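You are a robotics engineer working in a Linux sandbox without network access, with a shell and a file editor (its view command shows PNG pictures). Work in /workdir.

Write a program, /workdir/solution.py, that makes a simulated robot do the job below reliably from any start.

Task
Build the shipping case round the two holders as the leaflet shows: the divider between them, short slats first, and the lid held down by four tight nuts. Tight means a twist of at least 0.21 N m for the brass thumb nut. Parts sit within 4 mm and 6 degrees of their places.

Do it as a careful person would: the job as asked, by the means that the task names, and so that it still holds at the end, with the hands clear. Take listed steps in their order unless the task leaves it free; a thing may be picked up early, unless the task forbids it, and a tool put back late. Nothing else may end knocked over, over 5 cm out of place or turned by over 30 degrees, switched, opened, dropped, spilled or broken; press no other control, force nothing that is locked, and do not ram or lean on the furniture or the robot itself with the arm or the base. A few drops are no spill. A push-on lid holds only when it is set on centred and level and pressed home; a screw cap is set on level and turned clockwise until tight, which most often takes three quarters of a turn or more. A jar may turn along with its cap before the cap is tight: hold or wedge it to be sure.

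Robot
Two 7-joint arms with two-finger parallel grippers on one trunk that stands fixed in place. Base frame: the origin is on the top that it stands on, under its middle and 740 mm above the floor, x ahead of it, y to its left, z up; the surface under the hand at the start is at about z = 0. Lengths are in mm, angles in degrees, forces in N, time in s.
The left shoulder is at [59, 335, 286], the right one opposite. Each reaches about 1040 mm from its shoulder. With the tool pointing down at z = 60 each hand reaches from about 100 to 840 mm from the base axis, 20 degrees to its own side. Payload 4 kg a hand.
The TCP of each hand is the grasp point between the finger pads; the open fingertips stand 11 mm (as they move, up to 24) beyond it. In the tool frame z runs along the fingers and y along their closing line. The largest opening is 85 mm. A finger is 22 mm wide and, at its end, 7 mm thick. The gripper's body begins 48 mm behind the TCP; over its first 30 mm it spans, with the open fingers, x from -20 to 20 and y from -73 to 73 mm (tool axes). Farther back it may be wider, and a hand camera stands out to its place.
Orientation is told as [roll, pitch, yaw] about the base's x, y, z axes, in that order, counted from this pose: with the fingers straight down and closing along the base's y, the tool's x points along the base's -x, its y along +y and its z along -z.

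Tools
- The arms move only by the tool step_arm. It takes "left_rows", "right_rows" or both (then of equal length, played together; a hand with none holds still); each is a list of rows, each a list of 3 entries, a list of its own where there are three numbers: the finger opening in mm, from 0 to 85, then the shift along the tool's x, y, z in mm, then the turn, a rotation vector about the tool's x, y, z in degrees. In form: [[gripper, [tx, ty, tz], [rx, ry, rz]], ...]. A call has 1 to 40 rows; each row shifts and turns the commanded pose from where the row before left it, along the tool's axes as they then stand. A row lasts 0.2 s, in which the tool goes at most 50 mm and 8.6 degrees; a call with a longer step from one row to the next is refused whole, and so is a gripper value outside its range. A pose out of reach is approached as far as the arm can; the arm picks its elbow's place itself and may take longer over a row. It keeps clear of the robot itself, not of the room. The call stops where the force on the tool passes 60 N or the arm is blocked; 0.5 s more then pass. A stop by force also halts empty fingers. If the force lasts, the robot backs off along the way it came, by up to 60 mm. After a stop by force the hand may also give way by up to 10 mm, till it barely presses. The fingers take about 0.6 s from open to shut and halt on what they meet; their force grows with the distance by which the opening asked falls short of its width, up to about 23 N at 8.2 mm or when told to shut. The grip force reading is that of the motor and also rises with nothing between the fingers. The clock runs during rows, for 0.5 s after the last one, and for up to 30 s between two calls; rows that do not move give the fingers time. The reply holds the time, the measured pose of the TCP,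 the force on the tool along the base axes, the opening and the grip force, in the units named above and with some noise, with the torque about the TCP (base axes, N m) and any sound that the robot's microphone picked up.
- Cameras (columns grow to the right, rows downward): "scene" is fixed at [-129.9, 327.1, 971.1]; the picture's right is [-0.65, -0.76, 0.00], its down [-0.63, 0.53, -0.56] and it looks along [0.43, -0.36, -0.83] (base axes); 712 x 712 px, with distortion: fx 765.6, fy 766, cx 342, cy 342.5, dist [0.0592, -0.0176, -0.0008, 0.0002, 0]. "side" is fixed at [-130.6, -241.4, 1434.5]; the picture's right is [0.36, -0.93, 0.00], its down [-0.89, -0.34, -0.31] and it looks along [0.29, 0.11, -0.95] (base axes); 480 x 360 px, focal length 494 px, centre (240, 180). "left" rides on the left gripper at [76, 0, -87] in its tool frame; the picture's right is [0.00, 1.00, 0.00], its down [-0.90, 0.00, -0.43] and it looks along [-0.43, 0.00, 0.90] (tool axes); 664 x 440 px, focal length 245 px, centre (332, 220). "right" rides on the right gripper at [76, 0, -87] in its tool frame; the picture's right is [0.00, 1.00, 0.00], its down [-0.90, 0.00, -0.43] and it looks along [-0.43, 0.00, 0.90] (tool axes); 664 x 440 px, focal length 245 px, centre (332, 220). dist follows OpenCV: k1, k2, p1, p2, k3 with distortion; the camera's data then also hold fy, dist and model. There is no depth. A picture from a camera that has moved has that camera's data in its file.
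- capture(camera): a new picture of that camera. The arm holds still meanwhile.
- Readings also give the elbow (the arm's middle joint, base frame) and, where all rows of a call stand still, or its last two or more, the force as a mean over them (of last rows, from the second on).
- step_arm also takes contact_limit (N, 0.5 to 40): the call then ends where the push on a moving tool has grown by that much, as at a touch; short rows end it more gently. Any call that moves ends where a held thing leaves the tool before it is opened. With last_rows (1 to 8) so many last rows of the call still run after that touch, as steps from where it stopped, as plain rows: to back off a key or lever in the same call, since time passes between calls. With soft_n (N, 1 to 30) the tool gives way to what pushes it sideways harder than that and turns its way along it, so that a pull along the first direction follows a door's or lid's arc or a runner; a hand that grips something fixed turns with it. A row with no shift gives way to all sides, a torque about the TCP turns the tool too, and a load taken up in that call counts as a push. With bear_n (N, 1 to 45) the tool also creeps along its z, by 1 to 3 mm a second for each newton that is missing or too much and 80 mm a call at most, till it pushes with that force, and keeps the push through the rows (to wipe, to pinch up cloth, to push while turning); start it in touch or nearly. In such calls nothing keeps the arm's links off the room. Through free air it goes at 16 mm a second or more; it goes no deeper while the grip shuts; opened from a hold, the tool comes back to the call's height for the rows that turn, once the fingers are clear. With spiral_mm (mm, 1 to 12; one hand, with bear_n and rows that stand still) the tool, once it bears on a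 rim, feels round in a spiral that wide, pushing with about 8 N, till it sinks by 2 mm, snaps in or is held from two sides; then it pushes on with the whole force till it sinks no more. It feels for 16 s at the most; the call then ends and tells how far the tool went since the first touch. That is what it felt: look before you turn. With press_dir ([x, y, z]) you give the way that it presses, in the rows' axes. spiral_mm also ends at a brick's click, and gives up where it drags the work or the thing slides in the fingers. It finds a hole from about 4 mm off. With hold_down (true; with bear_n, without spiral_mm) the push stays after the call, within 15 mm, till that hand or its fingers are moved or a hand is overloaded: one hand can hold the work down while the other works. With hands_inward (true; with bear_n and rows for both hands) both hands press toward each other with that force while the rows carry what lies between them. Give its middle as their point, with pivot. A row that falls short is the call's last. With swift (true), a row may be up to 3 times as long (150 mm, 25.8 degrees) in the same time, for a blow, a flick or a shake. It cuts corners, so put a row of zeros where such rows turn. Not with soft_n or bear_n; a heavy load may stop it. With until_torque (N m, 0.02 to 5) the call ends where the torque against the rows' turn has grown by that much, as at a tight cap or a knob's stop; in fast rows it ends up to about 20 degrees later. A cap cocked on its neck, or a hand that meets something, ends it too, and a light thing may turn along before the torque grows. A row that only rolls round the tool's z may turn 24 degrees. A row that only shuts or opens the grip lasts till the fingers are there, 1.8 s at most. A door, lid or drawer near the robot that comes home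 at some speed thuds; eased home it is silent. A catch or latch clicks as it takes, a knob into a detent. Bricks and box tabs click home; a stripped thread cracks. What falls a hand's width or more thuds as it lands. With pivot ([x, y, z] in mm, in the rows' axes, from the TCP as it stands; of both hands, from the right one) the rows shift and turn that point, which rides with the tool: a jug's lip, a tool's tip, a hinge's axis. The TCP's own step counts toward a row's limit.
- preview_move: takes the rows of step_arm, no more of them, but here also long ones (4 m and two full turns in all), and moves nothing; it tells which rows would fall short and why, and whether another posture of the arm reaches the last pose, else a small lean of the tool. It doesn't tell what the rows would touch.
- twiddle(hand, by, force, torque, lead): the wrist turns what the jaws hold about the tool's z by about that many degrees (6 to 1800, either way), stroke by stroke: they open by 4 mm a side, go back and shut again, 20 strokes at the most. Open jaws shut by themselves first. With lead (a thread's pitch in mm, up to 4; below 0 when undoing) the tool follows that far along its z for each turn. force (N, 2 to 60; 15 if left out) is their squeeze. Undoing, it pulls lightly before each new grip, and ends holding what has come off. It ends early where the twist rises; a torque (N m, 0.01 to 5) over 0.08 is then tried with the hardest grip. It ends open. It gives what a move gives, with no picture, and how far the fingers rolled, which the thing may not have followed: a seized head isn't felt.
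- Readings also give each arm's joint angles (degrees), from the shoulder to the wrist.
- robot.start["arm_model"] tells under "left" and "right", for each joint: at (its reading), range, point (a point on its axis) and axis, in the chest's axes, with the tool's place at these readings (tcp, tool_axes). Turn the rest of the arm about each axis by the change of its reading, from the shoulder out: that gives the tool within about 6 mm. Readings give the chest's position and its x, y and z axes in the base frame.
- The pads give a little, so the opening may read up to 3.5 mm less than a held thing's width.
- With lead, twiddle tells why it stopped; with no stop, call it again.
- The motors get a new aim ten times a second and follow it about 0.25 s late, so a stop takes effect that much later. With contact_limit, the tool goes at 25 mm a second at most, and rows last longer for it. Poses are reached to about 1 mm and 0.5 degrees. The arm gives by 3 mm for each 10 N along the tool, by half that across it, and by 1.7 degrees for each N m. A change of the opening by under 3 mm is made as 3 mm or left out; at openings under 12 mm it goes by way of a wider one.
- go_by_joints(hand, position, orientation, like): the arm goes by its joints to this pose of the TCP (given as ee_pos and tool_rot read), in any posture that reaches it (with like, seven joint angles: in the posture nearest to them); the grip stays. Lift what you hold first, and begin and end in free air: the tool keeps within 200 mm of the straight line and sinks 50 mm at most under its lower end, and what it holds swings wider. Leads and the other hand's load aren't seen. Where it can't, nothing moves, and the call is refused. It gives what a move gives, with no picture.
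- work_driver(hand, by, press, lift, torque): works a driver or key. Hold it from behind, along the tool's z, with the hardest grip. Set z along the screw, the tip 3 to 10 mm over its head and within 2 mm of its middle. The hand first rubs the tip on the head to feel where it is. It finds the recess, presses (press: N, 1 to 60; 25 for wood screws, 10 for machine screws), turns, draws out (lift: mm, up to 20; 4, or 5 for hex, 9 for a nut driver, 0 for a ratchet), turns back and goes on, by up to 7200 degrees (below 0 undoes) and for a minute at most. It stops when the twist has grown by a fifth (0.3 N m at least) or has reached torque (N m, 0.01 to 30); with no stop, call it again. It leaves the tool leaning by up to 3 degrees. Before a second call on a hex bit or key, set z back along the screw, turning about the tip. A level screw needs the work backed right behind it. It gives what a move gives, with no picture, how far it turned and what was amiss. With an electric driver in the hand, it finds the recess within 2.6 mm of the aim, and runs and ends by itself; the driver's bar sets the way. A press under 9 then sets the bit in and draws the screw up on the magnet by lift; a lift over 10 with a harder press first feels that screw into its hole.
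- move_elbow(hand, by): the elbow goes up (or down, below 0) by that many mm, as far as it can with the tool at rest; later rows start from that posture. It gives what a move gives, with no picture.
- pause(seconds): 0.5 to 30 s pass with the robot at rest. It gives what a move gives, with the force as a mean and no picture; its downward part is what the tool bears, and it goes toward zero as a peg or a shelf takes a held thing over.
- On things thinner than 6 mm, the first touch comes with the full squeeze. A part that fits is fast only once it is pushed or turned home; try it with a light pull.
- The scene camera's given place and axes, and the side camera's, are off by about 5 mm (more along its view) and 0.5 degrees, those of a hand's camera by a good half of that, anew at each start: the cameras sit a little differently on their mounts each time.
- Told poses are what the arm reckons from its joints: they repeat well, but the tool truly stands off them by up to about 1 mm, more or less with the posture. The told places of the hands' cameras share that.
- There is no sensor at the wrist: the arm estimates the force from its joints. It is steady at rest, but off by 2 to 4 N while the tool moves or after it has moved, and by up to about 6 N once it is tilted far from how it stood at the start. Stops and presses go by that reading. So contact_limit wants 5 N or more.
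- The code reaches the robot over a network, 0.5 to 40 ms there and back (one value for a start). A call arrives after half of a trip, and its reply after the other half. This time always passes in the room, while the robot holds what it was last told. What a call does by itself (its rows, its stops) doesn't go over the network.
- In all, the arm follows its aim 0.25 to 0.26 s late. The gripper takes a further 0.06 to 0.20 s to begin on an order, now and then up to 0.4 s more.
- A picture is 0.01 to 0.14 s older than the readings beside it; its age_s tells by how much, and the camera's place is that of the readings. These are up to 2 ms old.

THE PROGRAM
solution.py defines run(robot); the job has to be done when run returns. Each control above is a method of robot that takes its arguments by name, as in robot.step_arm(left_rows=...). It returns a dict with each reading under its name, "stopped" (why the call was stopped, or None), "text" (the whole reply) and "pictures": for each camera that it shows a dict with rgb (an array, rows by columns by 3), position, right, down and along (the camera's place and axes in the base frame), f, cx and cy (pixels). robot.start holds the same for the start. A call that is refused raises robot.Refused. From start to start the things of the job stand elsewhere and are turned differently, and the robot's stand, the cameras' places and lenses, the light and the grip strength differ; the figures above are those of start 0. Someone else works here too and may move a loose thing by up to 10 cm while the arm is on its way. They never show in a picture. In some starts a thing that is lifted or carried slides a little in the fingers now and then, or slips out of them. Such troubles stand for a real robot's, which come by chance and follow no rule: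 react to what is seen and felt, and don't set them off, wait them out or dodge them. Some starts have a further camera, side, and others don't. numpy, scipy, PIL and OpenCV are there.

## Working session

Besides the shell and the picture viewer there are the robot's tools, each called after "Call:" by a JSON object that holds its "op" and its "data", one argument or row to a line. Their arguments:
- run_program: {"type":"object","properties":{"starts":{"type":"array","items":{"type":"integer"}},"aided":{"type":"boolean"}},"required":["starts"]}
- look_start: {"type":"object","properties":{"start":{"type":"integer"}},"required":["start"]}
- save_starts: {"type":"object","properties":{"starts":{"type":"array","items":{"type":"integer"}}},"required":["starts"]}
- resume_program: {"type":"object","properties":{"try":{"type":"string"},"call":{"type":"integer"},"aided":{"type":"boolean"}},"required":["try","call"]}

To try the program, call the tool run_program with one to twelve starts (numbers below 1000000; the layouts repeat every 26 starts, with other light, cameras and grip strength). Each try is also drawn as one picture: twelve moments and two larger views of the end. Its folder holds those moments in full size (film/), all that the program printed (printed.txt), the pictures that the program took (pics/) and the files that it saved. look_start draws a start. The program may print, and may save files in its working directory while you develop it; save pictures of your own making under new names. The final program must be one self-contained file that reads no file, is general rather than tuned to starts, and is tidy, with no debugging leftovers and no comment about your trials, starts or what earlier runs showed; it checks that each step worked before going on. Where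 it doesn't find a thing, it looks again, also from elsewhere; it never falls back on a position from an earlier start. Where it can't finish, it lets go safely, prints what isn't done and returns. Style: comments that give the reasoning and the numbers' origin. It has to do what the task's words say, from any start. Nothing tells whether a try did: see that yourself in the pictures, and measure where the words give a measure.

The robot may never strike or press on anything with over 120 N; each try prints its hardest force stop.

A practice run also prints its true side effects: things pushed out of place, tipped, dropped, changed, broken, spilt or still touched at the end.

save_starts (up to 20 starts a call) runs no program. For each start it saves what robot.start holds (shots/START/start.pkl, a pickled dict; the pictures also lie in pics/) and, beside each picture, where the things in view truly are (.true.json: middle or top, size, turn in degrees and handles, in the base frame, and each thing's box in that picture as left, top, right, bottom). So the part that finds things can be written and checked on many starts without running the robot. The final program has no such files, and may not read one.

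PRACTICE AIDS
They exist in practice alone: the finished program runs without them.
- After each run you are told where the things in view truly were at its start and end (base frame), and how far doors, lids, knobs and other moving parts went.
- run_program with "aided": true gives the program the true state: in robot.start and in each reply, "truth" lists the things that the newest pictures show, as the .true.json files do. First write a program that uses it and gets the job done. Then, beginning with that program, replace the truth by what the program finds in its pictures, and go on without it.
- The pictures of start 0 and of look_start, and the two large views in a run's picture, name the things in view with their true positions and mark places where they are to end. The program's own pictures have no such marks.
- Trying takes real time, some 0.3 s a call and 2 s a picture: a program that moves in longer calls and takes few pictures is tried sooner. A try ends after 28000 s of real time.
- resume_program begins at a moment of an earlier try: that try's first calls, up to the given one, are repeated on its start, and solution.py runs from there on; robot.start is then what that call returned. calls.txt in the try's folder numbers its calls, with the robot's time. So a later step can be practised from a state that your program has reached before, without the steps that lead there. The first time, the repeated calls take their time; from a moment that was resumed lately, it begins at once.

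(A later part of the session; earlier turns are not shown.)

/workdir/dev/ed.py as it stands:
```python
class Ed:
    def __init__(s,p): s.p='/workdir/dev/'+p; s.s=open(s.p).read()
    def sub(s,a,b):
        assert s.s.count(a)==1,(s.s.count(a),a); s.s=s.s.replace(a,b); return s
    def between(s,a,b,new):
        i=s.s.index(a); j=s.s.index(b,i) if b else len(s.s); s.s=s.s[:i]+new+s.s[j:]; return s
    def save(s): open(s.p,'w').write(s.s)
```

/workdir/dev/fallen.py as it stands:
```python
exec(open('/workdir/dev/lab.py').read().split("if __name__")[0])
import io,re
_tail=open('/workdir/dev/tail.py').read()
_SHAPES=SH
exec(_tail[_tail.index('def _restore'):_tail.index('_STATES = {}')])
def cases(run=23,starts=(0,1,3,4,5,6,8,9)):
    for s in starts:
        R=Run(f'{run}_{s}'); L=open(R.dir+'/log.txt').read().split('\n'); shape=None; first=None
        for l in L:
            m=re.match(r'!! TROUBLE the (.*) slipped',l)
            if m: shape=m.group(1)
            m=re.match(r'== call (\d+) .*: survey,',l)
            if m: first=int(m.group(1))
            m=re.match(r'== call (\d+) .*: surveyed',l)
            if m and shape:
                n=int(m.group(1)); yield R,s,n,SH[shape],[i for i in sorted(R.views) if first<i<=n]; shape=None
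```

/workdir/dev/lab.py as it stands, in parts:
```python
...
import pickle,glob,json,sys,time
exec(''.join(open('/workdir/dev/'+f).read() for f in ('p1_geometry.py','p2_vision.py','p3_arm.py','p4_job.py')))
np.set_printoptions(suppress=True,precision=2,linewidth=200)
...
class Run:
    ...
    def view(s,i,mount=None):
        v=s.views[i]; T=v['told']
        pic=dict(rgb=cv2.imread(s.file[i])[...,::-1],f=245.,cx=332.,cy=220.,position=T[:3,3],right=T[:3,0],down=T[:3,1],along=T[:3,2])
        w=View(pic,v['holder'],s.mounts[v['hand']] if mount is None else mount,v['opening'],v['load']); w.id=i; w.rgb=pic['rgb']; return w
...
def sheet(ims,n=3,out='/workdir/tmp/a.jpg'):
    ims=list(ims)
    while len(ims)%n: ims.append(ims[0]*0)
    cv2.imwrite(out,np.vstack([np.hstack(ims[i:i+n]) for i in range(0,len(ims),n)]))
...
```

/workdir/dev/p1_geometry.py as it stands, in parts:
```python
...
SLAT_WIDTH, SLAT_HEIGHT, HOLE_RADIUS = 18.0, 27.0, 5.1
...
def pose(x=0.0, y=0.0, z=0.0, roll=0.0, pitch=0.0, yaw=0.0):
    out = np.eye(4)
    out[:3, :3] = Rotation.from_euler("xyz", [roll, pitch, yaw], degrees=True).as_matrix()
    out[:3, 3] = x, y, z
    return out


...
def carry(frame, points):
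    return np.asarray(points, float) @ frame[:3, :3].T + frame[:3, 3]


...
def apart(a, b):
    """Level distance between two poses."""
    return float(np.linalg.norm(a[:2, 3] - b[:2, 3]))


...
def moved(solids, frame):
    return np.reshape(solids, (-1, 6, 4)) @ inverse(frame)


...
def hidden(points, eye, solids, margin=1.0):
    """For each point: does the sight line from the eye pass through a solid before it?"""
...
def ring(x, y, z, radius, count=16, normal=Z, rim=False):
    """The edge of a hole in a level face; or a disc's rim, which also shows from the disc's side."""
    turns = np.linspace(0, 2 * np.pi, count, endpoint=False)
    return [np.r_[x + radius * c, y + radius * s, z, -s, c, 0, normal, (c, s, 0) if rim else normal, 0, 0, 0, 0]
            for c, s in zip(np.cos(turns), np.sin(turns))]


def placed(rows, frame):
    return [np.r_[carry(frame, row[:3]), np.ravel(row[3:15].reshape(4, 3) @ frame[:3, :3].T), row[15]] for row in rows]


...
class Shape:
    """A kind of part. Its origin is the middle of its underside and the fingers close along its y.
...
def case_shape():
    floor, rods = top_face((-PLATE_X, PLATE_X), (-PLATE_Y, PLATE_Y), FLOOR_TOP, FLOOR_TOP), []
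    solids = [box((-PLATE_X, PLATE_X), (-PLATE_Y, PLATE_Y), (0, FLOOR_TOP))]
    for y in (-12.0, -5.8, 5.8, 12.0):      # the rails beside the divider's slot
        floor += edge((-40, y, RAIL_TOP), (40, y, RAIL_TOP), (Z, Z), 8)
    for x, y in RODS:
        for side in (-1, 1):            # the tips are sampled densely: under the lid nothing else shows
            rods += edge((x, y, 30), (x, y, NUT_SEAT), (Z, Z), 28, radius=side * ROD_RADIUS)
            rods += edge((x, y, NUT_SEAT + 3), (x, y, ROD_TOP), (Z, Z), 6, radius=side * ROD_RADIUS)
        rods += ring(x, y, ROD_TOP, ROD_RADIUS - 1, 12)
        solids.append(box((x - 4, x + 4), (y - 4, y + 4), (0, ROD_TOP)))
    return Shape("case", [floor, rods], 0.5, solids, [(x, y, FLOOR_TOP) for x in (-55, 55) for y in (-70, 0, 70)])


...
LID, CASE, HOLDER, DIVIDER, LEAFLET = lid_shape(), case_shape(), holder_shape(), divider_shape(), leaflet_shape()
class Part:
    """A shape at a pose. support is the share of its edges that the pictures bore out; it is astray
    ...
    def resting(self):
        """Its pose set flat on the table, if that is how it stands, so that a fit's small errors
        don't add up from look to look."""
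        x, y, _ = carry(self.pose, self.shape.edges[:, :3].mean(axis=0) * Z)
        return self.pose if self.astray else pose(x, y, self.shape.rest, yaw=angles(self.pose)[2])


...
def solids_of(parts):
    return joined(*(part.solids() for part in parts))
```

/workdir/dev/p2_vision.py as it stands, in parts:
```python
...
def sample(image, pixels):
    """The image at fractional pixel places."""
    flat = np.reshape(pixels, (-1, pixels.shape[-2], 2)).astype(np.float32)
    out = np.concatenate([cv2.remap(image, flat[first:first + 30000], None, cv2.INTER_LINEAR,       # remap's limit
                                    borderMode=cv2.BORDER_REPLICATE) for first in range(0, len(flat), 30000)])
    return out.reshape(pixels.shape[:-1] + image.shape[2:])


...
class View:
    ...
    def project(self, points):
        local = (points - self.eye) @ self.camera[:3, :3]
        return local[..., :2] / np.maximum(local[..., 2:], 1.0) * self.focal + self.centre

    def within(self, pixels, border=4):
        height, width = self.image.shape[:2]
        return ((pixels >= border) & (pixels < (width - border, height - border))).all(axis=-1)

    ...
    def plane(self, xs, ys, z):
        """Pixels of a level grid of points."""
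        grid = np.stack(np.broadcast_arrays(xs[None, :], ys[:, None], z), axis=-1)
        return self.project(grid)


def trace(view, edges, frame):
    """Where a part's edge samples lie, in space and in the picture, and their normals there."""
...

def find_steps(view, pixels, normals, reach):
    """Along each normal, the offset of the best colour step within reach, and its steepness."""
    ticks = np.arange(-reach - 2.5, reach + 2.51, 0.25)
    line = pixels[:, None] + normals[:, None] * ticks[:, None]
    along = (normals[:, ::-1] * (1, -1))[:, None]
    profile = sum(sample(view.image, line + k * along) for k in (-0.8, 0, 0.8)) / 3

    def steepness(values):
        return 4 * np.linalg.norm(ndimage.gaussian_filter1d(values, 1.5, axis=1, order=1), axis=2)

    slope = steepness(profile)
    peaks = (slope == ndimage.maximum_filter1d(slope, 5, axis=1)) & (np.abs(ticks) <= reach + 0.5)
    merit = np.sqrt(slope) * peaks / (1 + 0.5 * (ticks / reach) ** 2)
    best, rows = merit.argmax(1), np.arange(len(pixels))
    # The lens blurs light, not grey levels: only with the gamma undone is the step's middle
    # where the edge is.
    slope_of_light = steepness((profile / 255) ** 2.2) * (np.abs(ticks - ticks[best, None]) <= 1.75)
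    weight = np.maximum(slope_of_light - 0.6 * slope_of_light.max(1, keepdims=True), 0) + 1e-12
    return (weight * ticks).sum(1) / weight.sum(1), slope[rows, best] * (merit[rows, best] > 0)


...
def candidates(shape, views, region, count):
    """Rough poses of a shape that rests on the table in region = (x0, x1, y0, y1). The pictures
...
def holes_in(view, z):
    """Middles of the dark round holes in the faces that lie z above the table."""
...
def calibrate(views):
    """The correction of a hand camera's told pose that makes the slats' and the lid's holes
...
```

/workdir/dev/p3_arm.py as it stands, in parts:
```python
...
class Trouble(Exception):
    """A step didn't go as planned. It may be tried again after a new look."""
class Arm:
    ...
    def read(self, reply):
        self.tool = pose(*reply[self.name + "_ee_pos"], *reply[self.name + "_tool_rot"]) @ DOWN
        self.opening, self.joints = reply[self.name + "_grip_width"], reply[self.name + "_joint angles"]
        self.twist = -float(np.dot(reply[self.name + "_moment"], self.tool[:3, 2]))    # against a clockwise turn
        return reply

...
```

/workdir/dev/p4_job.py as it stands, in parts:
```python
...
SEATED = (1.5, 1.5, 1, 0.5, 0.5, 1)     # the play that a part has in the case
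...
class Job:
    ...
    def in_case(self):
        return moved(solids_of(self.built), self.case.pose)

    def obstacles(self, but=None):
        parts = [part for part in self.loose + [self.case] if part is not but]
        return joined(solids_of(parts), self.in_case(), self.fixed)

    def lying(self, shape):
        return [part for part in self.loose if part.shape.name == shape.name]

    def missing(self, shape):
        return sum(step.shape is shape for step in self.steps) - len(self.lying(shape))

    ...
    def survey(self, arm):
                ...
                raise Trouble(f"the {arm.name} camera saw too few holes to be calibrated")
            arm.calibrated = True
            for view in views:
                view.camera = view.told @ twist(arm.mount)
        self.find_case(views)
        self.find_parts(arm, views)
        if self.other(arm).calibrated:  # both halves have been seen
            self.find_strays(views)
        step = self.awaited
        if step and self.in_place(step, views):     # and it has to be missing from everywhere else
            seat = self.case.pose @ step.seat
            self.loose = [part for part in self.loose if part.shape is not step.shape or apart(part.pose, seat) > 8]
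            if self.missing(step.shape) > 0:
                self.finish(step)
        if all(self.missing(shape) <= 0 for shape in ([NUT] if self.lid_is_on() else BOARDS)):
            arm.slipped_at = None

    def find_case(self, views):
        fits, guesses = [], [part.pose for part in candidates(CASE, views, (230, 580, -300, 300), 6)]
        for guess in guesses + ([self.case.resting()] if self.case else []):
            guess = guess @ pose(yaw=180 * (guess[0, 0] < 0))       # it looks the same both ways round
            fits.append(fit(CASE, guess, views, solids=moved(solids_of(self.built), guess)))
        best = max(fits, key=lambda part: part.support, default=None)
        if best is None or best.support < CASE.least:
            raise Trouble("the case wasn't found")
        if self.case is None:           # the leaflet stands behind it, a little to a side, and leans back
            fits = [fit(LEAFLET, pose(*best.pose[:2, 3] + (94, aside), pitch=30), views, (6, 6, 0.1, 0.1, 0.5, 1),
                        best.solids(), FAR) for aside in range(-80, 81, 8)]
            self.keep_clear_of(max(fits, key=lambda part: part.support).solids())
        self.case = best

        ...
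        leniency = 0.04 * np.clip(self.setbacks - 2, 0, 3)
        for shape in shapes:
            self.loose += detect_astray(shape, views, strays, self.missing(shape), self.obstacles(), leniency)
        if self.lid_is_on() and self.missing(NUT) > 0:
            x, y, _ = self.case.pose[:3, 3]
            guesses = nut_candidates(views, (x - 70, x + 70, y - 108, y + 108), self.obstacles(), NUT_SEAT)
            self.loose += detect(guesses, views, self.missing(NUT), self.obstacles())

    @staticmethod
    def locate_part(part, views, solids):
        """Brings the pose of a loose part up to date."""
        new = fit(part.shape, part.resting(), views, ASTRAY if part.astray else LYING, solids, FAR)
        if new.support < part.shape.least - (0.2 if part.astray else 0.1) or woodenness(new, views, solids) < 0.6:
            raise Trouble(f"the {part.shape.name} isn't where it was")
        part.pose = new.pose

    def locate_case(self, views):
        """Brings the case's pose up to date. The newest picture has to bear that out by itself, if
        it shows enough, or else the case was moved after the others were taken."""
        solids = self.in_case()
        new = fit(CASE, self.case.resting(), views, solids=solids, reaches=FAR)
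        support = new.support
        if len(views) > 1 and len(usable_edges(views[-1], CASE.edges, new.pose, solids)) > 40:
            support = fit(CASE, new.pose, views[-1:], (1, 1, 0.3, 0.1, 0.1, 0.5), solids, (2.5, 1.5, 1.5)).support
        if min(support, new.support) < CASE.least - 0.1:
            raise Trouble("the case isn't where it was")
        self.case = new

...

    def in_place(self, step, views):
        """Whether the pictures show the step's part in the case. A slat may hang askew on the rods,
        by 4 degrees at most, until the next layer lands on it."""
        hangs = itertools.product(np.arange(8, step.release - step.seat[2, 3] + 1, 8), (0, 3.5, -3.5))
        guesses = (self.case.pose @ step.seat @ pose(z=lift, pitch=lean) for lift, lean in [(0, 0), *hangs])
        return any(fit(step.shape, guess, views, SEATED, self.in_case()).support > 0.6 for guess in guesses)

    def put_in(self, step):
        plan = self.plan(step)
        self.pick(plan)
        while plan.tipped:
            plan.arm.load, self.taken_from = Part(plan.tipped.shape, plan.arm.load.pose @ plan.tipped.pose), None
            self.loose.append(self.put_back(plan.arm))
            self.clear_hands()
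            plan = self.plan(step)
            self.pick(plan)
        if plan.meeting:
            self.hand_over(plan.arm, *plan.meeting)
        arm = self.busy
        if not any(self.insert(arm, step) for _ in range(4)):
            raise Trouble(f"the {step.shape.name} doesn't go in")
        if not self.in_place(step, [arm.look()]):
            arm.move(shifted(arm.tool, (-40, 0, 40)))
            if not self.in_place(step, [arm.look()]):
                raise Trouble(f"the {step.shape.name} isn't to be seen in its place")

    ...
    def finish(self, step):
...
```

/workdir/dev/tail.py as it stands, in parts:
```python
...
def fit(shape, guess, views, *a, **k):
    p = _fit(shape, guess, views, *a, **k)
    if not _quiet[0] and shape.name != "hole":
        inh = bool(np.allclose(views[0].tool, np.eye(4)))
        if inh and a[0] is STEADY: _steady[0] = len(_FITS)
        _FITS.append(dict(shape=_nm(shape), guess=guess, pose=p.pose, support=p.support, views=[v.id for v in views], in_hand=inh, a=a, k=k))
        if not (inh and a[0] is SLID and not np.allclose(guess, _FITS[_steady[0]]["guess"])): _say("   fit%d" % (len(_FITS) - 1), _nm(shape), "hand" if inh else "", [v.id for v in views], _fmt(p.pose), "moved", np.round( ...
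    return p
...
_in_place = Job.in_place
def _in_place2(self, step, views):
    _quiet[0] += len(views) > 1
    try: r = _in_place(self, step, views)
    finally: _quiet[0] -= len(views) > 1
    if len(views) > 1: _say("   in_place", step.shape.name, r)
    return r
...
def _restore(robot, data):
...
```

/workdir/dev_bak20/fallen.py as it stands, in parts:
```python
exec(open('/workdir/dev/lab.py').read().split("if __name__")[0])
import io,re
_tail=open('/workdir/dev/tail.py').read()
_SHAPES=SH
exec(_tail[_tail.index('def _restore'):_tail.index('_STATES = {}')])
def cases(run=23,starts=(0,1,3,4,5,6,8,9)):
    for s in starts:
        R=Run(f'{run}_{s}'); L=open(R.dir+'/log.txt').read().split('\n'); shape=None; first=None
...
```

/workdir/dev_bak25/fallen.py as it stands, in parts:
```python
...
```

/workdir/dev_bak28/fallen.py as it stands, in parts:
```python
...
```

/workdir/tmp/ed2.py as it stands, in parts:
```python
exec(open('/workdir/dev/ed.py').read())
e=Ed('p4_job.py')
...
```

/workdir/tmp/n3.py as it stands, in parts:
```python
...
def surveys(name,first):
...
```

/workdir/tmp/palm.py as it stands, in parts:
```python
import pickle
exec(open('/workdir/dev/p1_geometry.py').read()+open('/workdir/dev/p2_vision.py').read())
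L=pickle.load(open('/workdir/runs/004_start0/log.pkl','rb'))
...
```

```bash
cd /workdir && cat > tmp/e1.py <<'E'
exec(open('/workdir/dev/ed.py').read())
e=Ed('p4_job.py')
e.between('''        step = self.awaited
        if step and self.in_place''','''        if all(self.missing(shape) <= 0''','''        if self.awaited:
            self.find_in_case(self.awaited, views)
''')
e.between('''    def find_case(self, views):''','''        best = max(fits''','''    def find_case(self, views):
        """The parts in it hide more and more of the case, so it is looked for by all that shows from above."""
        rows = np.array([row for part in [Part(CASE, pose())] + self.built for row in placed(part.shape.edges, part.pose)])
        whole = Shape("case", [rows[~hidden(rows[:, :3], 2000 * Z, solids_of(self.built))]])
        fits, guesses = [], [part.pose for part in candidates(whole, views, (230, 580, -300, 300), 6)]
        for guess in guesses + ([self.case.resting()] if self.case else []):
            guess = guess @ pose(yaw=180 * (guess[0, 0] < 0))       # it looks the same both ways round
            fits.append(fit(whole, guess, views, solids=moved(solids_of(self.built), guess)))
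''')
e.sub('''            raise Trouble("the case wasn't found")
        if self.case is None:''','''            raise Trouble("the case wasn't found")
        best.shape = CASE
        if self.case is None:''')
e.sub("if min(support, new.support) < CASE.least - 0.1:","if min(support, new.support) < CASE.least:")
e.sub('''    @staticmethod
    def locate_part(''','''    def find_in_case(self, step, views):
        """A part that was lost over its place counts as put in if it shows there more plainly than anywhere else."""
        seat, others = self.case.pose @ step.seat, sum(later.shape is step.shape for later in self.steps) - 1
        rivals = sorted((part for part in self.lying(step.shape) if apart(part.pose, seat) > 8), key=lambda part: -part.support)
        if self.in_place(step, views, [part.support for part in rivals[others:]]):
            self.loose = [part for part in self.loose if part not in self.lying(step.shape)] + rivals[:others]
            self.finish(step)

    @staticmethod
    def locate_part(''')
e.between('''    def in_place(self, step, views):''','''    def put_in(''','''    def in_place(self, step, views, to_beat=()):
        """Whether the pictures show the step's part in the case. The divider may lean in its slot until the
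        holders stand beside it, and a slat may hang askew on the rods until the next layer lands on it."""
        leans = [pose(roll=lean) for lean in ((0, 1.5, -1.5, 3, -3, 4.5, -4.5) if step.shape is DIVIDER else (0,))]
        hangs = [pose(z=lift, pitch=lean) for lift in np.arange(8, step.release - step.seat[2, 3] + 1, 8) for lean in (0, 3.5, -3.5)]
        return any(fit(step.shape, self.case.pose @ step.seat @ guess, views, SEATED, self.in_case()).support > max([0.6, *to_beat])
                   for guess in leans + hangs)

''')
e.save()
Ed('p1_geometry.py').sub('Shape("case", [floor, rods], 0.5,','Shape("case", [floor, rods], 0.4,').save()
Ed('tail.py').sub('def _in_place2(self, step, views):','def _in_place2(self, step, views, *a):').sub('r = _in_place(self, step, views)','r = _in_place(self, step, views, *a)').save()
E
python3 tmp/e1.py; grep -E "calibrate|TROUBLE|== call" runs/029_start37/log.txt | head -20; python3 dev/lab.py 29_37 v 15 17 19 21 23 25; grep -h calibrate runs/02[5-9]*/log.txt runs/03*/log.txt | awk '{print $NF}' | sort -n | uniq -c | head -20
```

```text
== call 0 real 0s: survey, 20 steps left, next divider
   calibrate [-0.42  0.12 -0.98  0.26 -0.31  0.26] 68
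== call 13 real 41s: survey, 20 steps left, next divider
   calibrate [ 0.25  2.13  1.69  0.36 -0.21  0.22] 16
!! TROUBLE the left camera saw too few holes to be calibrated
== call 26 real 75s: survey, 20 steps left, next divider
   calibrate [ 0.01  1.74  1.46  0.31 -0.16  0.21] 16
!! TROUBLE the left camera saw too few holes to be calibrated
== call 38 real 100s: survey, 20 steps left, next divider
   calibrate [ 0.32  1.1   1.44  0.22 -0.2   0.16] 14
!! TROUBLE the left camera saw too few holes to be calibrated
== call 50 real 123s: survey, 20 steps left, next divider
   calibrate [ 0.32  2.04  1.85  0.34 -0.2   0.18] 28
== call 62 real 157s: survey, 20 steps left, next divider
== call 73 real 194s: put_in, 20 steps left, next divider
== call 82 real 225s: insert, 20 steps left, next divider
== call 96 real 258s: put_in, 19 steps left, next holder
== call 105 real 277s: insert, 19 steps left, next holder
== call 120 real 313s: put_in, 18 steps left, next holder
== call 128 real 327s: insert, 18 steps left, next holder
      3 calibrated
      1 14
      2 16
      1 28
      1 57
      2 58
      2 61
      5 63
      1 64
      2 65
      6 66
      4 67
      8 68
      4 69
      2 70
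      4 71
      1 72
      2 73
      2 74
      3 75Traceback (most recent call last):
  File "/workdir/dev/lab.py", line 46, in <module>
    im=cv2.imread(R.file[i]); cv2.putText(im,str(i),(5,25),0,.8,(0,0,255),2); ims.append(im)
                  ~~~~~~^^^
KeyError: 15
```

View /workdir/tmp/a.jpg

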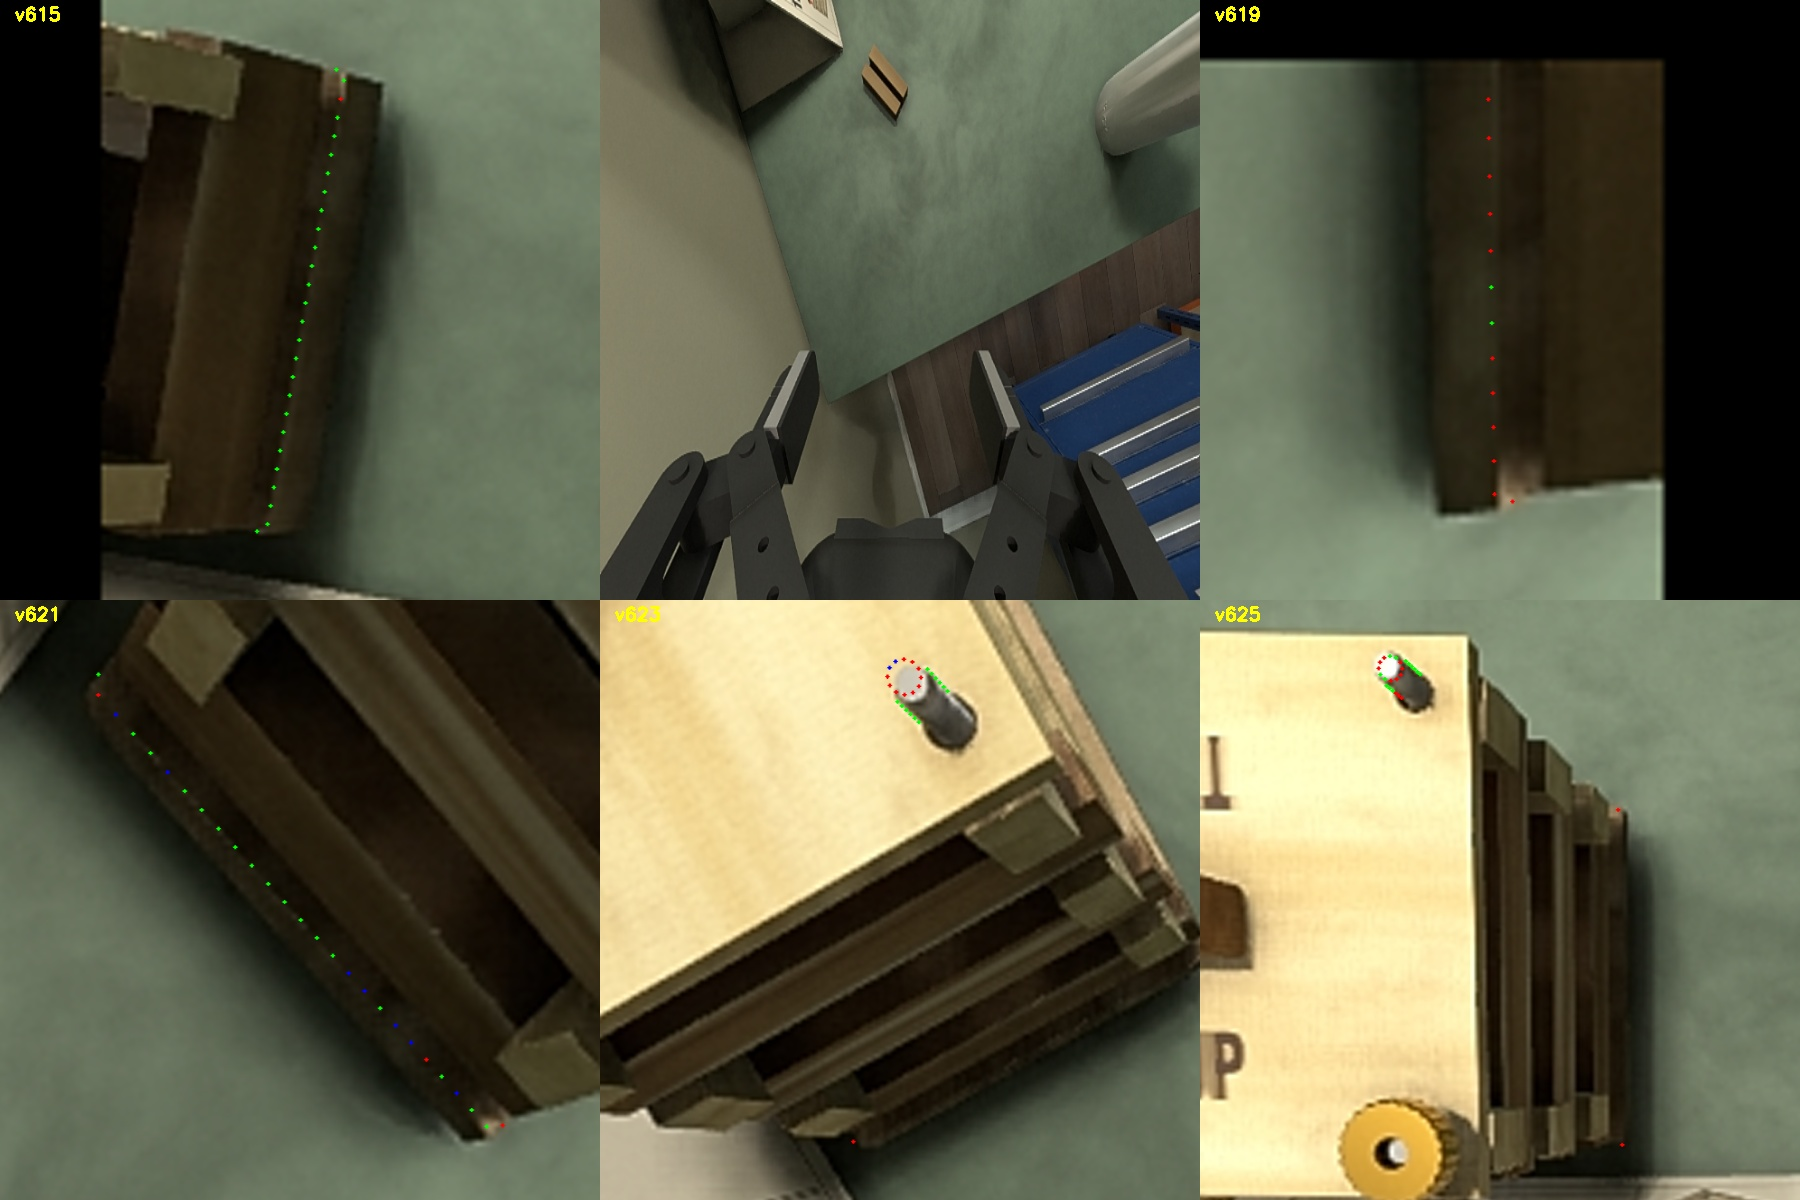

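```bash
cd /workdir && cat > tmp/h1.py <<'E'
exec(open('/workdir/tmp/n3.py').read().split("if __name__")[0])
name,first=sys.argv[1].split(':')
R,a,b,ids=next(surveys(name,int(first)))
ims=[]
for i in ids:
    v=R.view(i,np.zeros(6)); im=np.ascontiguousarray(v.rgb[...,::-1]).copy()
    hs=holes_in(v,SLAT_HEIGHT); print(i,len(hs))
    for h in hs: cv2.circle(im,tuple(int(x) for x in v.project(h)),9,(0,0,255),1)
    ims.append(im)
sheet(ims)
E
python3 tmp/h1.py 29_37:13
```

```text
16 4
18 5
20 2
22 4
24 4
26 10
```

View /workdir/tmp/a.jpg

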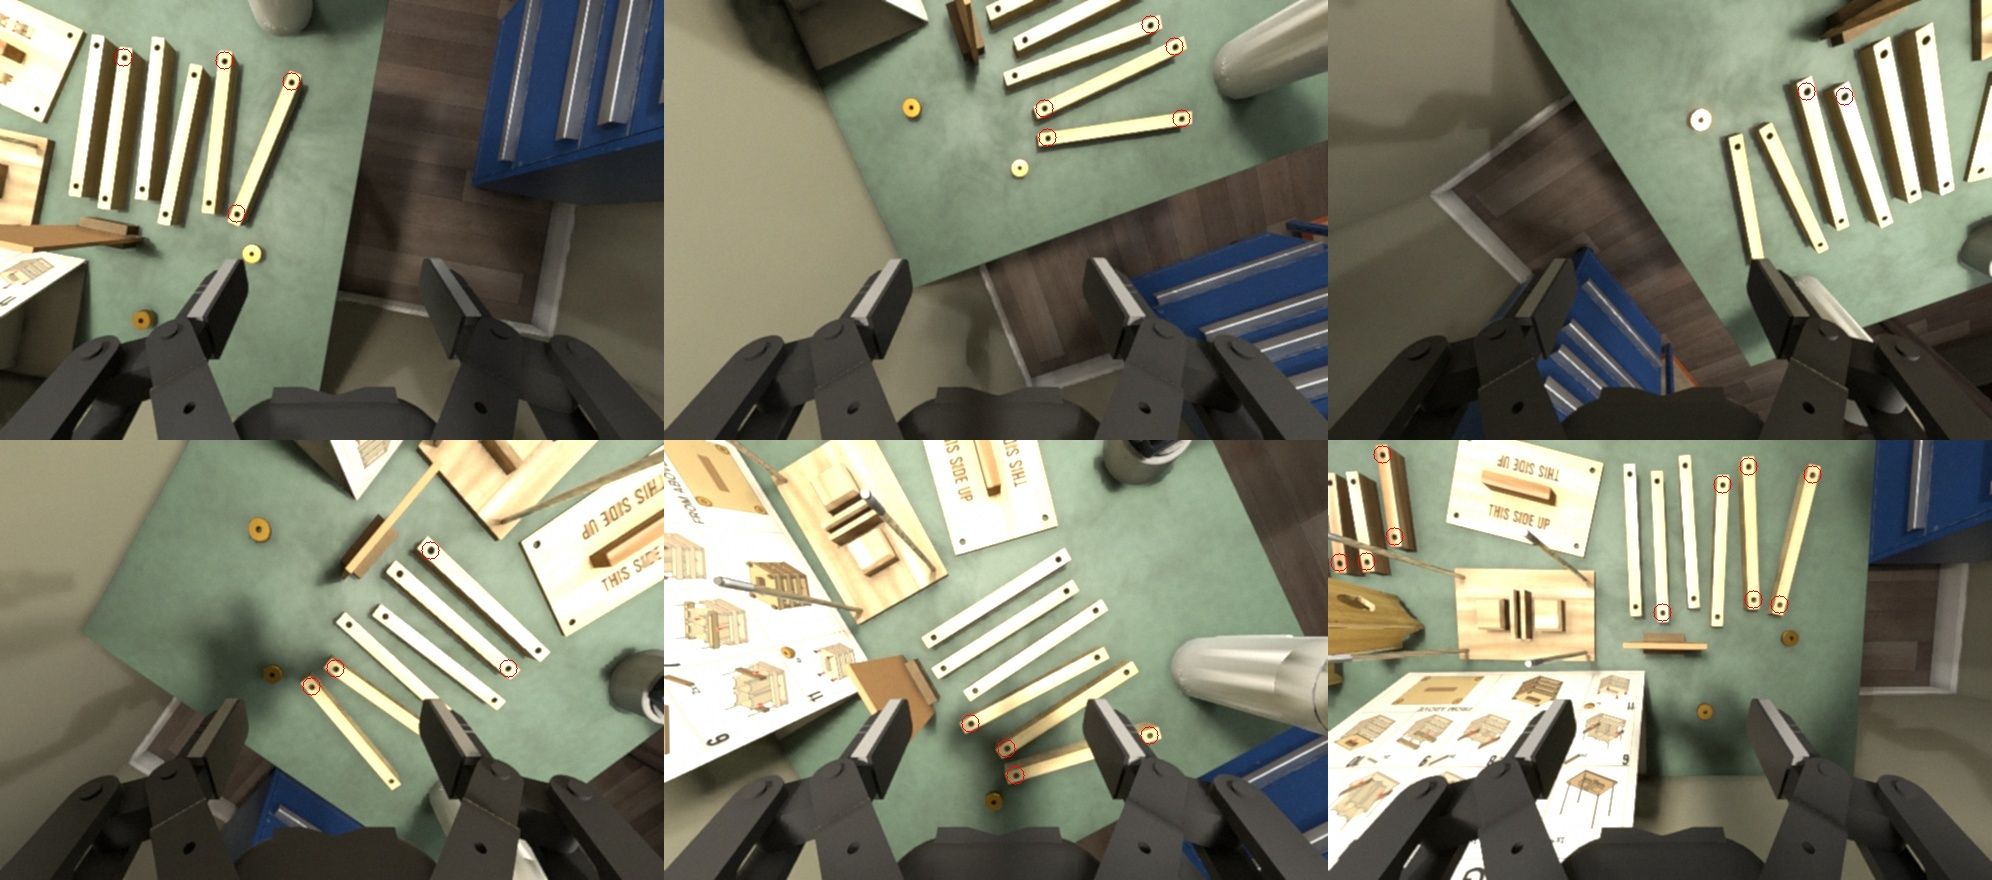

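```bash
cd /workdir && cat > tmp/h2.py <<'E'
exec(open('/workdir/tmp/n3.py').read().split("if __name__")[0])
def allholes(view,z):
    xs, ys = np.arange(60.0, 560), np.arange(-700.0, 700)
    pixels = view.plane(xs, ys, z)
    sharp = np.linalg.norm(np.gradient(pixels, axis=1), axis=2) > 0.45
    red = sample(view.image[..., 0], pixels)
    radius = np.hypot(*np.mgrid[-8:9, -8:9])
    core = cv2.filter2D(red, -1, (radius < 3.3) / np.sum(radius < 3.3))
    collar = cv2.erode(cv2.GaussianBlur(red, (0, 0), 0.8), ((radius > 6.6) & (radius < 7.6)).astype(np.uint8))
    contrast = (collar - core) / (collar + 20) * (sharp & view.within(pixels, 12))
    hole = Shape("hole", [ring(0, 0, 0, HOLE_RADIUS, 24)])
    return hole,[fit(hole, pose(xs[i], ys[j], z), [view], (5, 5, 0.01, 0.01, 0.01, 0.01), reaches=(2, 1.5))
            for j, i in zip(*np.nonzero((contrast == ndimage.maximum_filter(contrast, 11)) & (contrast > 0.25)))]
for arg in sys.argv[1:]:
  name,first=arg.split(':')
  R,a,b,ids=next(surveys(name,int(first)))
  for i in ids[::2]:
    v=R.view(i,np.zeros(6)); hole,ps=allholes(v,SLAT_HEIGHT)
    for p in ps:
        _,px,n=trace(v,hole.edges,p.pose); off,st=find_steps(v,px,n,1.5); sgn=np.sign(((px-px.mean(0))*n).sum(1))
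        col=np.median(sample(v.image,v.project(carry(p.pose,hole.edges[:,:3]*1.5))),axis=0)
        print(arg,i,'s%.2f'%p.support,'r %.1f px'%np.linalg.norm(px-px.mean(0),axis=1).mean(),'off %.2f sd %.2f'%((off*sgn).mean(),(off*sgn).std()),col.round())
E
python3 tmp/h2.py 29_37:13 | head -60; python3 tmp/h2.py 29_41:13 | head -24
```

```text
29_37:13 16 s0.50 r 3.5 px off -0.68 sd 0.52 [255. 254. 251.]
29_37:13 16 s0.50 r 3.5 px off -0.70 sd 0.51 [255. 254. 229.]
29_37:13 16 s0.58 r 3.5 px off -0.60 sd 0.46 [254. 254. 249.]
29_37:13 16 s0.50 r 3.5 px off -0.64 sd 0.48 [255. 254. 222.]
29_37:13 16 s0.92 r 3.5 px off -0.46 sd 0.16 [255. 254. 224.]
29_37:13 16 s0.54 r 3.5 px off -0.60 sd 0.53 [254. 254. 232.]
29_37:13 16 s0.62 r 3.5 px off -0.56 sd 0.47 [255. 254. 236.]
29_37:13 16 s0.58 r 3.5 px off -0.60 sd 0.46 [254. 254. 236.]
29_37:13 16 s0.75 r 3.5 px off -0.48 sd 0.25 [255. 255. 230.]
29_37:13 16 s0.58 r 3.5 px off -0.59 sd 0.43 [255. 254. 218.]
29_37:13 16 s0.88 r 3.5 px off -0.44 sd 0.16 [255. 254. 208.]
29_37:13 16 s0.67 r 3.5 px off -0.53 sd 0.33 [254. 254. 202.]
29_37:13 16 s0.92 r 3.5 px off -0.41 sd 0.15 [255. 253. 197.]
29_37:13 16 s0.33 r 3.5 px off 1.09 sd 2.13 [255. 255. 165.]
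29_37:13 16 s0.92 r 3.5 px off -0.40 sd 0.15 [255. 254. 193.]
29_37:13 20 s0.50 r 3.7 px off -0.59 sd 0.48 [255. 255. 234.]
29_37:13 20 s0.67 r 3.6 px off -0.62 sd 0.55 [254. 254. 249.]
29_37:13 20 s0.83 r 5.0 px off -0.44 sd 0.30 [255. 255. 236.]
29_37:13 20 s0.58 r 3.4 px off -0.56 sd 0.52 [254. 254. 237.]
29_37:13 20 s0.71 r 4.8 px off -0.53 sd 0.47 [255. 255. 244.]
29_37:13 20 s0.54 r 3.2 px off -0.49 sd 0.85 [254. 254. 244.]
29_37:13 20 s1.00 r 4.3 px off -0.49 sd 0.09 [255. 255. 248.]
29_37:13 20 s0.88 r 4.3 px off -0.49 sd 0.13 [255. 255. 242.]
29_37:13 20 s0.62 r 3.1 px off -0.58 sd 0.51 [254. 253. 224.]
29_37:13 20 s0.58 r 2.9 px off -0.60 sd 0.51 [253. 253. 209.]
29_37:13 20 s0.67 r 3.9 px off -0.50 sd 0.25 [255. 254. 212.]
29_37:13 20 s0.75 r 3.7 px off -0.46 sd 0.29 [255. 254. 205.]
29_37:13 20 s0.33 r 4.0 px off 1.08 sd 2.11 [255. 255. 254.]
29_37:13 24 s0.50 r 3.8 px off -0.65 sd 0.49 [255. 255. 253.]
29_37:13 24 s0.58 r 3.8 px off -0.65 sd 0.51 [255. 255. 239.]
29_37:13 24 s0.54 r 3.7 px off -0.66 sd 0.53 [255. 254. 250.]
29_37:13 24 s0.54 r 3.6 px off -0.60 sd 0.46 [255. 255. 233.]
29_37:13 24 s0.58 r 3.7 px off -0.61 sd 0.50 [255. 254. 233.]
29_37:13 24 s0.54 r 3.5 px off -0.60 sd 0.44 [255. 254. 239.]
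29_37:13 24 s0.54 r 3.6 px off -0.63 sd 0.50 [254. 254. 240.]
29_37:13 24 s0.54 r 3.5 px off -0.60 sd 0.48 [255. 254. 236.]
29_37:13 24 s1.00 r 3.4 px off -0.19 sd 0.05 [232. 210. 163.]
29_37:13 24 s0.58 r 3.5 px off -0.53 sd 0.38 [254. 254. 223.]
29_37:13 24 s0.75 r 3.5 px off -0.48 sd 0.26 [255. 254. 209.]
29_37:13 24 s1.00 r 3.4 px off -0.16 sd 0.11 [154. 134.  93.]
29_37:13 24 s1.00 r 3.3 px off -0.19 sd 0.10 [145. 128.  87.]
29_37:13 24 s0.46 r 3.3 px off -0.01 sd 1.57 [88. 64. 18.]
29_37:13 24 s0.88 r 3.4 px off -0.42 sd 0.34 [254. 252. 190.]
29_41:13 16 s1.00 r 3.5 px off -0.15 sd 0.08 [238. 228. 182.]
29_41:13 16 s1.00 r 3.5 px off -0.10 sd 0.09 [237. 220. 166.]
29_41:13 16 s1.00 r 3.5 px off -0.01 sd 0.07 [234. 216. 165.]
29_41:13 16 s1.00 r 3.5 px off -0.04 sd 0.05 [241. 233. 189.]
29_41:13 16 s1.00 r 3.5 px off -0.07 sd 0.05 [236. 221. 172.]
29_41:13 16 s1.00 r 3.5 px off 0.03 sd 0.06 [235. 221. 173.]
29_41:13 16 s1.00 r 3.5 px off -0.03 sd 0.03 [235. 222. 176.]
29_41:13 16 s1.00 r 3.5 px off -0.07 sd 0.08 [239. 223. 177.]
29_41:13 16 s1.00 r 3.5 px off -0.01 sd 0.08 [230. 210. 162.]
29_41:13 16 s1.00 r 3.5 px off -0.09 sd 0.07 [234. 215. 164.]
29_41:13 16 s1.00 r 3.5 px off -0.08 sd 0.05 [215. 191. 143.]
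29_41:13 16 s1.00 r 3.5 px off -0.00 sd 0.06 [224. 203. 150.]
29_41:13 16 s1.00 r 3.5 px off -0.00 sd 0.11 [224. 202. 154.]
29_41:13 16 s1.00 r 3.5 px off -0.02 sd 0.09 [217. 193. 144.]
29_41:13 20 s1.00 r 5.1 px off 0.02 sd 0.09 [248. 229. 173.]
29_41:13 20 s1.00 r 3.5 px off -0.05 sd 0.07 [251. 241. 196.]
29_41:13 20 s1.00 r 3.2 px off -0.03 sd 0.10 [245. 227. 175.]
29_41:13 20 s1.00 r 4.5 px off -0.07 sd 0.08 [247. 230. 180.]
29_41:13 20 s1.00 r 3.9 px off -0.01 sd 0.07 [245. 228. 179.]
29_41:13 20 s1.00 r 2.9 px off -0.04 sd 0.08 [242. 227. 179.]
29_41:13 20 s1.00 r 3.0 px off -0.01 sd 0.04 [237. 218. 166.]
29_41:13 20 s1.00 r 4.1 px off 0.04 sd 0.11 [235. 215. 166.]
29_41:13 20 s1.00 r 4.1 px off -0.02 sd 0.05 [219. 195. 145.]
29_41:13 20 s1.00 r 2.9 px off -0.08 sd 0.08 [227. 205. 153.]
```

```bash
cd /workdir && cat > tmp/h3.py <<'E'
exec(open('/workdir/tmp/n3.py').read().split("if __name__")[0])
src=open('/workdir/dev/p2_vision.py').read()
fs=src[src.index('def find_steps'):src.index('LYING = ')]
old="    return (weight * ticks).sum(1) / weight.sum(1), slope"
assert old in fs
fs=fs.replace(old,"    clipped = (profile > 250).sum(2)\n    return (weight * ticks).sum(1) / weight.sum(1) + K*(clipped[rows,best+8]-clipped[rows,best-8]), slope")
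exec(fs)
for arg in sys.argv[1:]:
  name,first=arg.split(':')
  R,a,b,ids=next(surveys(name,int(first)))
  hand=R.views[ids[0]]['hand']
  after=_restore(None,R.states[[k for k in sorted(R.states) if _restore(None,R.states[k]).stale==[]][0]])
  for K in (0,0.1,0.15,0.2):
    views=[R.view(i,np.zeros(6)) for i in ids]
    m,n=calibrate(views); views=[R.view(i,m) for i in ids]
    side=1 if hand=='left' else -1
    ps=[fit(p.shape,p.pose,views,solids=after.obstacles(but=p)) for p in after.loose if (p.pose[1,3]-after.case.pose[1,3])*side>0]
    print(arg,K,m.round(2),n,' '.join('%s%.2f@%.1f'%(p.shape.name[0],p.support,p.pose[2,3]) for p in ps),flush=True)
E
(python3 tmp/h3.py 29_37:13 29_37:26 29_37:38 29_37:0 > tmp/o1 & python3 tmp/h3.py 29_41:13 29_39:13 29_42:0 29_43:0 > tmp/o2; wait; cat tmp/o1 tmp/o2)
```

```text
29_37:13 0 [ 0.25  2.13  1.69  0.36 -0.21  0.22] 16 d0.90@5.4 l0.92@-0.1 l0.93@-0.1 l0.86@-0.4 l0.86@-0.2 l0.82@0.1 l0.84@-0.4 n1.00@0.2 n0.77@0.3 l0.87@-0.1
29_37:13 0.1 [-0.1   1.97  1.2   0.32 -0.16  0.25] 71 d0.90@5.3 l0.92@0.4 l0.93@0.5 l0.92@0.0 l0.90@0.2 l0.87@0.2 l0.88@-0.0 n0.99@0.4 n0.84@0.8 l0.99@-0.5
29_37:13 0.15 [-0.13  1.94  1.17  0.32 -0.16  0.25] 73 d0.91@5.2 l0.92@0.5 l0.93@0.5 l0.91@0.0 l0.89@0.2 l0.88@0.1 l0.88@0.0 n0.99@0.4 n0.86@0.9 l1.00@-0.6
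29_37:13 0.2 [-0.14  1.95  1.18  0.32 -0.16  0.25] 73 d0.91@5.3 l0.92@0.5 l0.93@0.6 l0.91@0.0 l0.90@0.1 l0.87@-0.0 l0.88@0.1 n0.99@0.4 n0.86@0.9 l1.00@-0.7
29_37:26 0 [ 0.24  1.81  1.46  0.32 -0.19  0.2 ] 22 d0.92@5.9 l0.92@-0.1 l0.91@0.1 l0.88@-0.5 l0.87@-0.0 l0.82@0.2 l0.88@-0.7 n0.99@-0.2 n0.72@0.5 l0.95@0.2
29_37:26 0.1 [ 0.24  1.72  1.2   0.3  -0.19  0.21] 62 d0.94@6.1 l0.93@0.3 l0.92@0.4 l0.91@-0.1 l0.90@0.1 l0.88@0.1 l0.91@-0.3 n0.99@-0.0 n0.79@0.6 l1.00@-0.2
29_37:26 0.15 [ 0.1   1.7   1.26  0.3  -0.18  0.21] 70 d0.95@6.1 l0.94@0.4 l0.92@0.4 l0.90@-0.1 l0.90@-0.1 l0.88@-0.1 l0.91@-0.2 n0.99@-0.1 n0.81@0.6 l1.00@-0.4
29_37:26 0.2 [ 0.09  1.66  1.26  0.29 -0.18  0.21] 70 d0.95@6.1 l0.93@0.4 l0.92@0.4 l0.90@-0.1 l0.90@-0.1 l0.88@-0.1 l0.86@0.0 n0.99@-0.1 n0.82@0.6 l1.00@-0.5
29_37:38 0 [ 0.12  1.33  1.38  0.24 -0.16  0.11] 17 d0.92@5.6 l0.95@0.3 l0.92@0.3 l0.87@-0.3 l0.89@-0.0 l0.87@-0.2 l0.90@-0.7 n1.00@0.1 n0.87@1.3 l0.98@-0.7
29_37:38 0.1 [ 0.1   1.69  1.41  0.29 -0.16  0.15] 67 d0.92@5.9 l0.97@0.4 l0.92@0.4 l0.90@-0.3 l0.91@0.2 l0.89@-0.2 l0.91@-0.3 n1.00@0.1 n0.87@1.0 l1.00@-0.8
29_37:38 0.15 [ 0.14  1.75  1.41  0.3  -0.16  0.15] 71 d0.93@6.0 l0.97@0.5 l0.93@0.4 l0.90@-0.3 l0.91@0.2 l0.90@-0.2 l0.92@-0.2 n1.00@0.1 n0.88@1.0 l1.00@-0.9
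29_37:38 0.2 [ 0.15  1.75  1.39  0.3  -0.17  0.15] 71 d0.92@6.1 l0.97@0.6 l0.92@0.3 l0.90@-0.3 l0.91@0.3 l0.90@-0.2 l0.91@-0.1 n1.00@0.1 n0.88@0.9 l1.00@-1.1
29_37:0 0 [-0.42  0.12 -0.98  0.26 -0.31  0.26] 68 h0.92@-0.2 h0.92@-0.4 s0.97@0.2 s0.98@0.1 s0.97@-0.3 s0.96@0.3 s0.97@0.1 s0.94@-0.2 n1.00@-0.5 n1.00@-0.2
29_37:0 0.1 [-0.42  0.13 -0.97  0.26 -0.31  0.26] 68 h0.92@-0.2 h0.92@-0.4 s0.97@0.2 s0.98@0.1 s0.98@-0.3 s0.96@0.3 s0.97@0.1 s0.94@-0.2 n1.00@-0.6 n1.00@-0.3
29_37:0 0.15 [-0.42  0.14 -0.97  0.26 -0.31  0.26] 68 h0.92@-0.2 h0.92@-0.3 s0.97@0.2 s0.98@0.1 s0.98@-0.4 s0.96@0.3 s0.97@0.1 s0.94@-0.2 n1.00@-0.7 n1.00@-0.4
29_37:0 0.2 [-0.41  0.14 -0.97  0.26 -0.31  0.26] 68 h0.92@-0.2 h0.91@-0.3 s0.97@0.2 s0.98@0.1 s0.98@-0.3 s0.96@0.3 s0.97@0.1 s0.94@-0.2 n0.99@-0.8 n1.00@-0.4
29_41:13 0 [-2.11  0.11  6.64  0.26  0.22 -0.53] 72 d0.96@5.7 l0.96@0.1 l0.93@-0.2 l0.92@-0.2 l0.94@0.1 l0.93@0.0 l0.88@-0.2 n0.97@0.3 n0.93@0.2
29_41:13 0.1 [-2.12  0.1   6.64  0.26  0.22 -0.53] 72 d0.96@5.7 l0.96@0.1 l0.93@-0.2 l0.92@-0.2 l0.94@0.1 l0.92@0.0 l0.88@-0.2 n0.97@0.3 n0.93@0.2
29_41:13 0.15 [-2.11  0.1   6.64  0.26  0.22 -0.53] 72 d0.96@5.7 l0.96@0.1 l0.93@-0.2 l0.92@-0.2 l0.94@0.1 l0.92@0.0 l0.88@-0.2 n0.97@0.3 n0.93@0.2
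29_41:13 0.2 [-2.12  0.1   6.64  0.25  0.22 -0.53] 72 d0.96@5.7 l0.96@0.1 l0.93@-0.2 l0.92@-0.2 l0.94@0.1 l0.92@0.0 l0.88@-0.2 n0.97@0.3 n0.93@0.2
29_39:13 0 [ 2.65  2.95 -0.38 -0.42 -0.71 -0.28] 63 d0.85@6.5 l0.96@-0.5 l0.90@-0.4 l0.84@-0.7 l0.89@-0.1 l0.80@-0.0 l0.77@-0.4 l0.72@-0.0 n0.94@1.1 n0.90@1.4
29_39:13 0.1 [ 2.65  2.95 -0.38 -0.42 -0.71 -0.28] 63 d0.85@6.5 l0.96@-0.5 l0.90@-0.4 l0.84@-0.7 l0.89@-0.1 l0.80@-0.0 l0.77@-0.4 l0.72@-0.0 n0.94@1.1 n0.90@1.4
29_39:13 0.15 [ 2.65  2.95 -0.38 -0.42 -0.71 -0.28] 63 d0.85@6.5 l0.96@-0.5 l0.90@-0.4 l0.84@-0.7 l0.89@-0.1 l0.80@-0.0 l0.77@-0.4 l0.72@-0.0 n0.94@1.1 n0.90@1.4
29_39:13 0.2 [ 2.65  2.95 -0.38 -0.42 -0.71 -0.28] 63 d0.85@6.5 l0.96@-0.5 l0.90@-0.4 l0.84@-0.7 l0.89@-0.1 l0.80@-0.0 l0.77@-0.4 l0.72@-0.0 n0.94@1.1 n0.90@1.4
29_42:0 0 [-0.31 -3.04 -4.76  0.12  0.11 -0.05] 67 h0.94@0.2 h0.92@0.3 s0.98@-0.0 s0.97@-0.0 s0.97@0.1 s0.95@0.0 s0.95@0.0 s0.93@-0.1 n0.97@0.7 n0.89@-0.1 n0.36@-0.5
29_42:0 0.1 [-0.3  -3.06 -4.77  0.12  0.11 -0.05] 67 h0.94@0.2 h0.92@0.3 s0.98@0.0 s0.97@-0.0 s0.97@0.1 s0.95@0.0 s0.95@0.1 s0.93@-0.1 n1.00@0.8 n0.89@-0.1 n0.36@-0.5
29_42:0 0.15 [-0.31 -3.07 -4.78  0.11  0.11 -0.05] 67 h0.93@0.2 h0.92@0.3 s0.98@0.0 s0.97@-0.0 s0.97@0.1 s0.95@0.0 s0.97@0.1 s0.93@-0.1 n1.00@0.8 n0.89@-0.1 n0.36@-0.5
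29_42:0 0.2 [-0.31 -3.07 -4.79  0.11  0.11 -0.05] 67 h0.93@0.1 h0.92@0.3 s0.98@0.0 s0.97@-0.0 s0.97@0.1 s0.95@0.0 s0.97@0.1 s0.93@-0.1 n1.00@0.7 n0.89@-0.1 n0.36@-0.5
29_43:0 0 [-2.48 -1.5   0.87  0.46  0.06  0.21] 70 h0.92@-0.2 h0.89@0.5 s0.99@0.4 s0.98@0.2 s0.97@-0.1 s0.97@0.1 s0.96@0.2 s0.93@0.2 n1.00@-0.1 n0.98@-0.2
29_43:0 0.1 [-2.49 -1.48  0.88  0.47  0.06  0.21] 70 h0.90@-0.2 h0.89@0.4 s0.99@0.4 s0.98@0.2 s0.97@-0.1 s0.97@0.1 s0.96@0.2 s0.93@0.2 n1.00@-0.1 n0.98@-0.4
29_43:0 0.15 [-2.43 -1.51  0.87  0.46  0.05  0.22] 72 h0.90@-0.3 h0.88@0.4 s0.99@0.3 s0.97@0.2 s0.97@-0.1 s0.97@0.1 s0.95@0.2 s0.93@0.1 n0.99@-0.1 n0.96@-0.5
29_43:0 0.2 [-2.52 -1.47  0.96  0.47  0.06  0.22] 71 h0.88@-0.3 h0.89@0.3 s0.99@0.3 s0.94@0.1 s0.97@-0.2 s0.97@0.1 s0.96@0.1 s0.93@0.1 n0.94@-0.1 n0.92@-0.7
```

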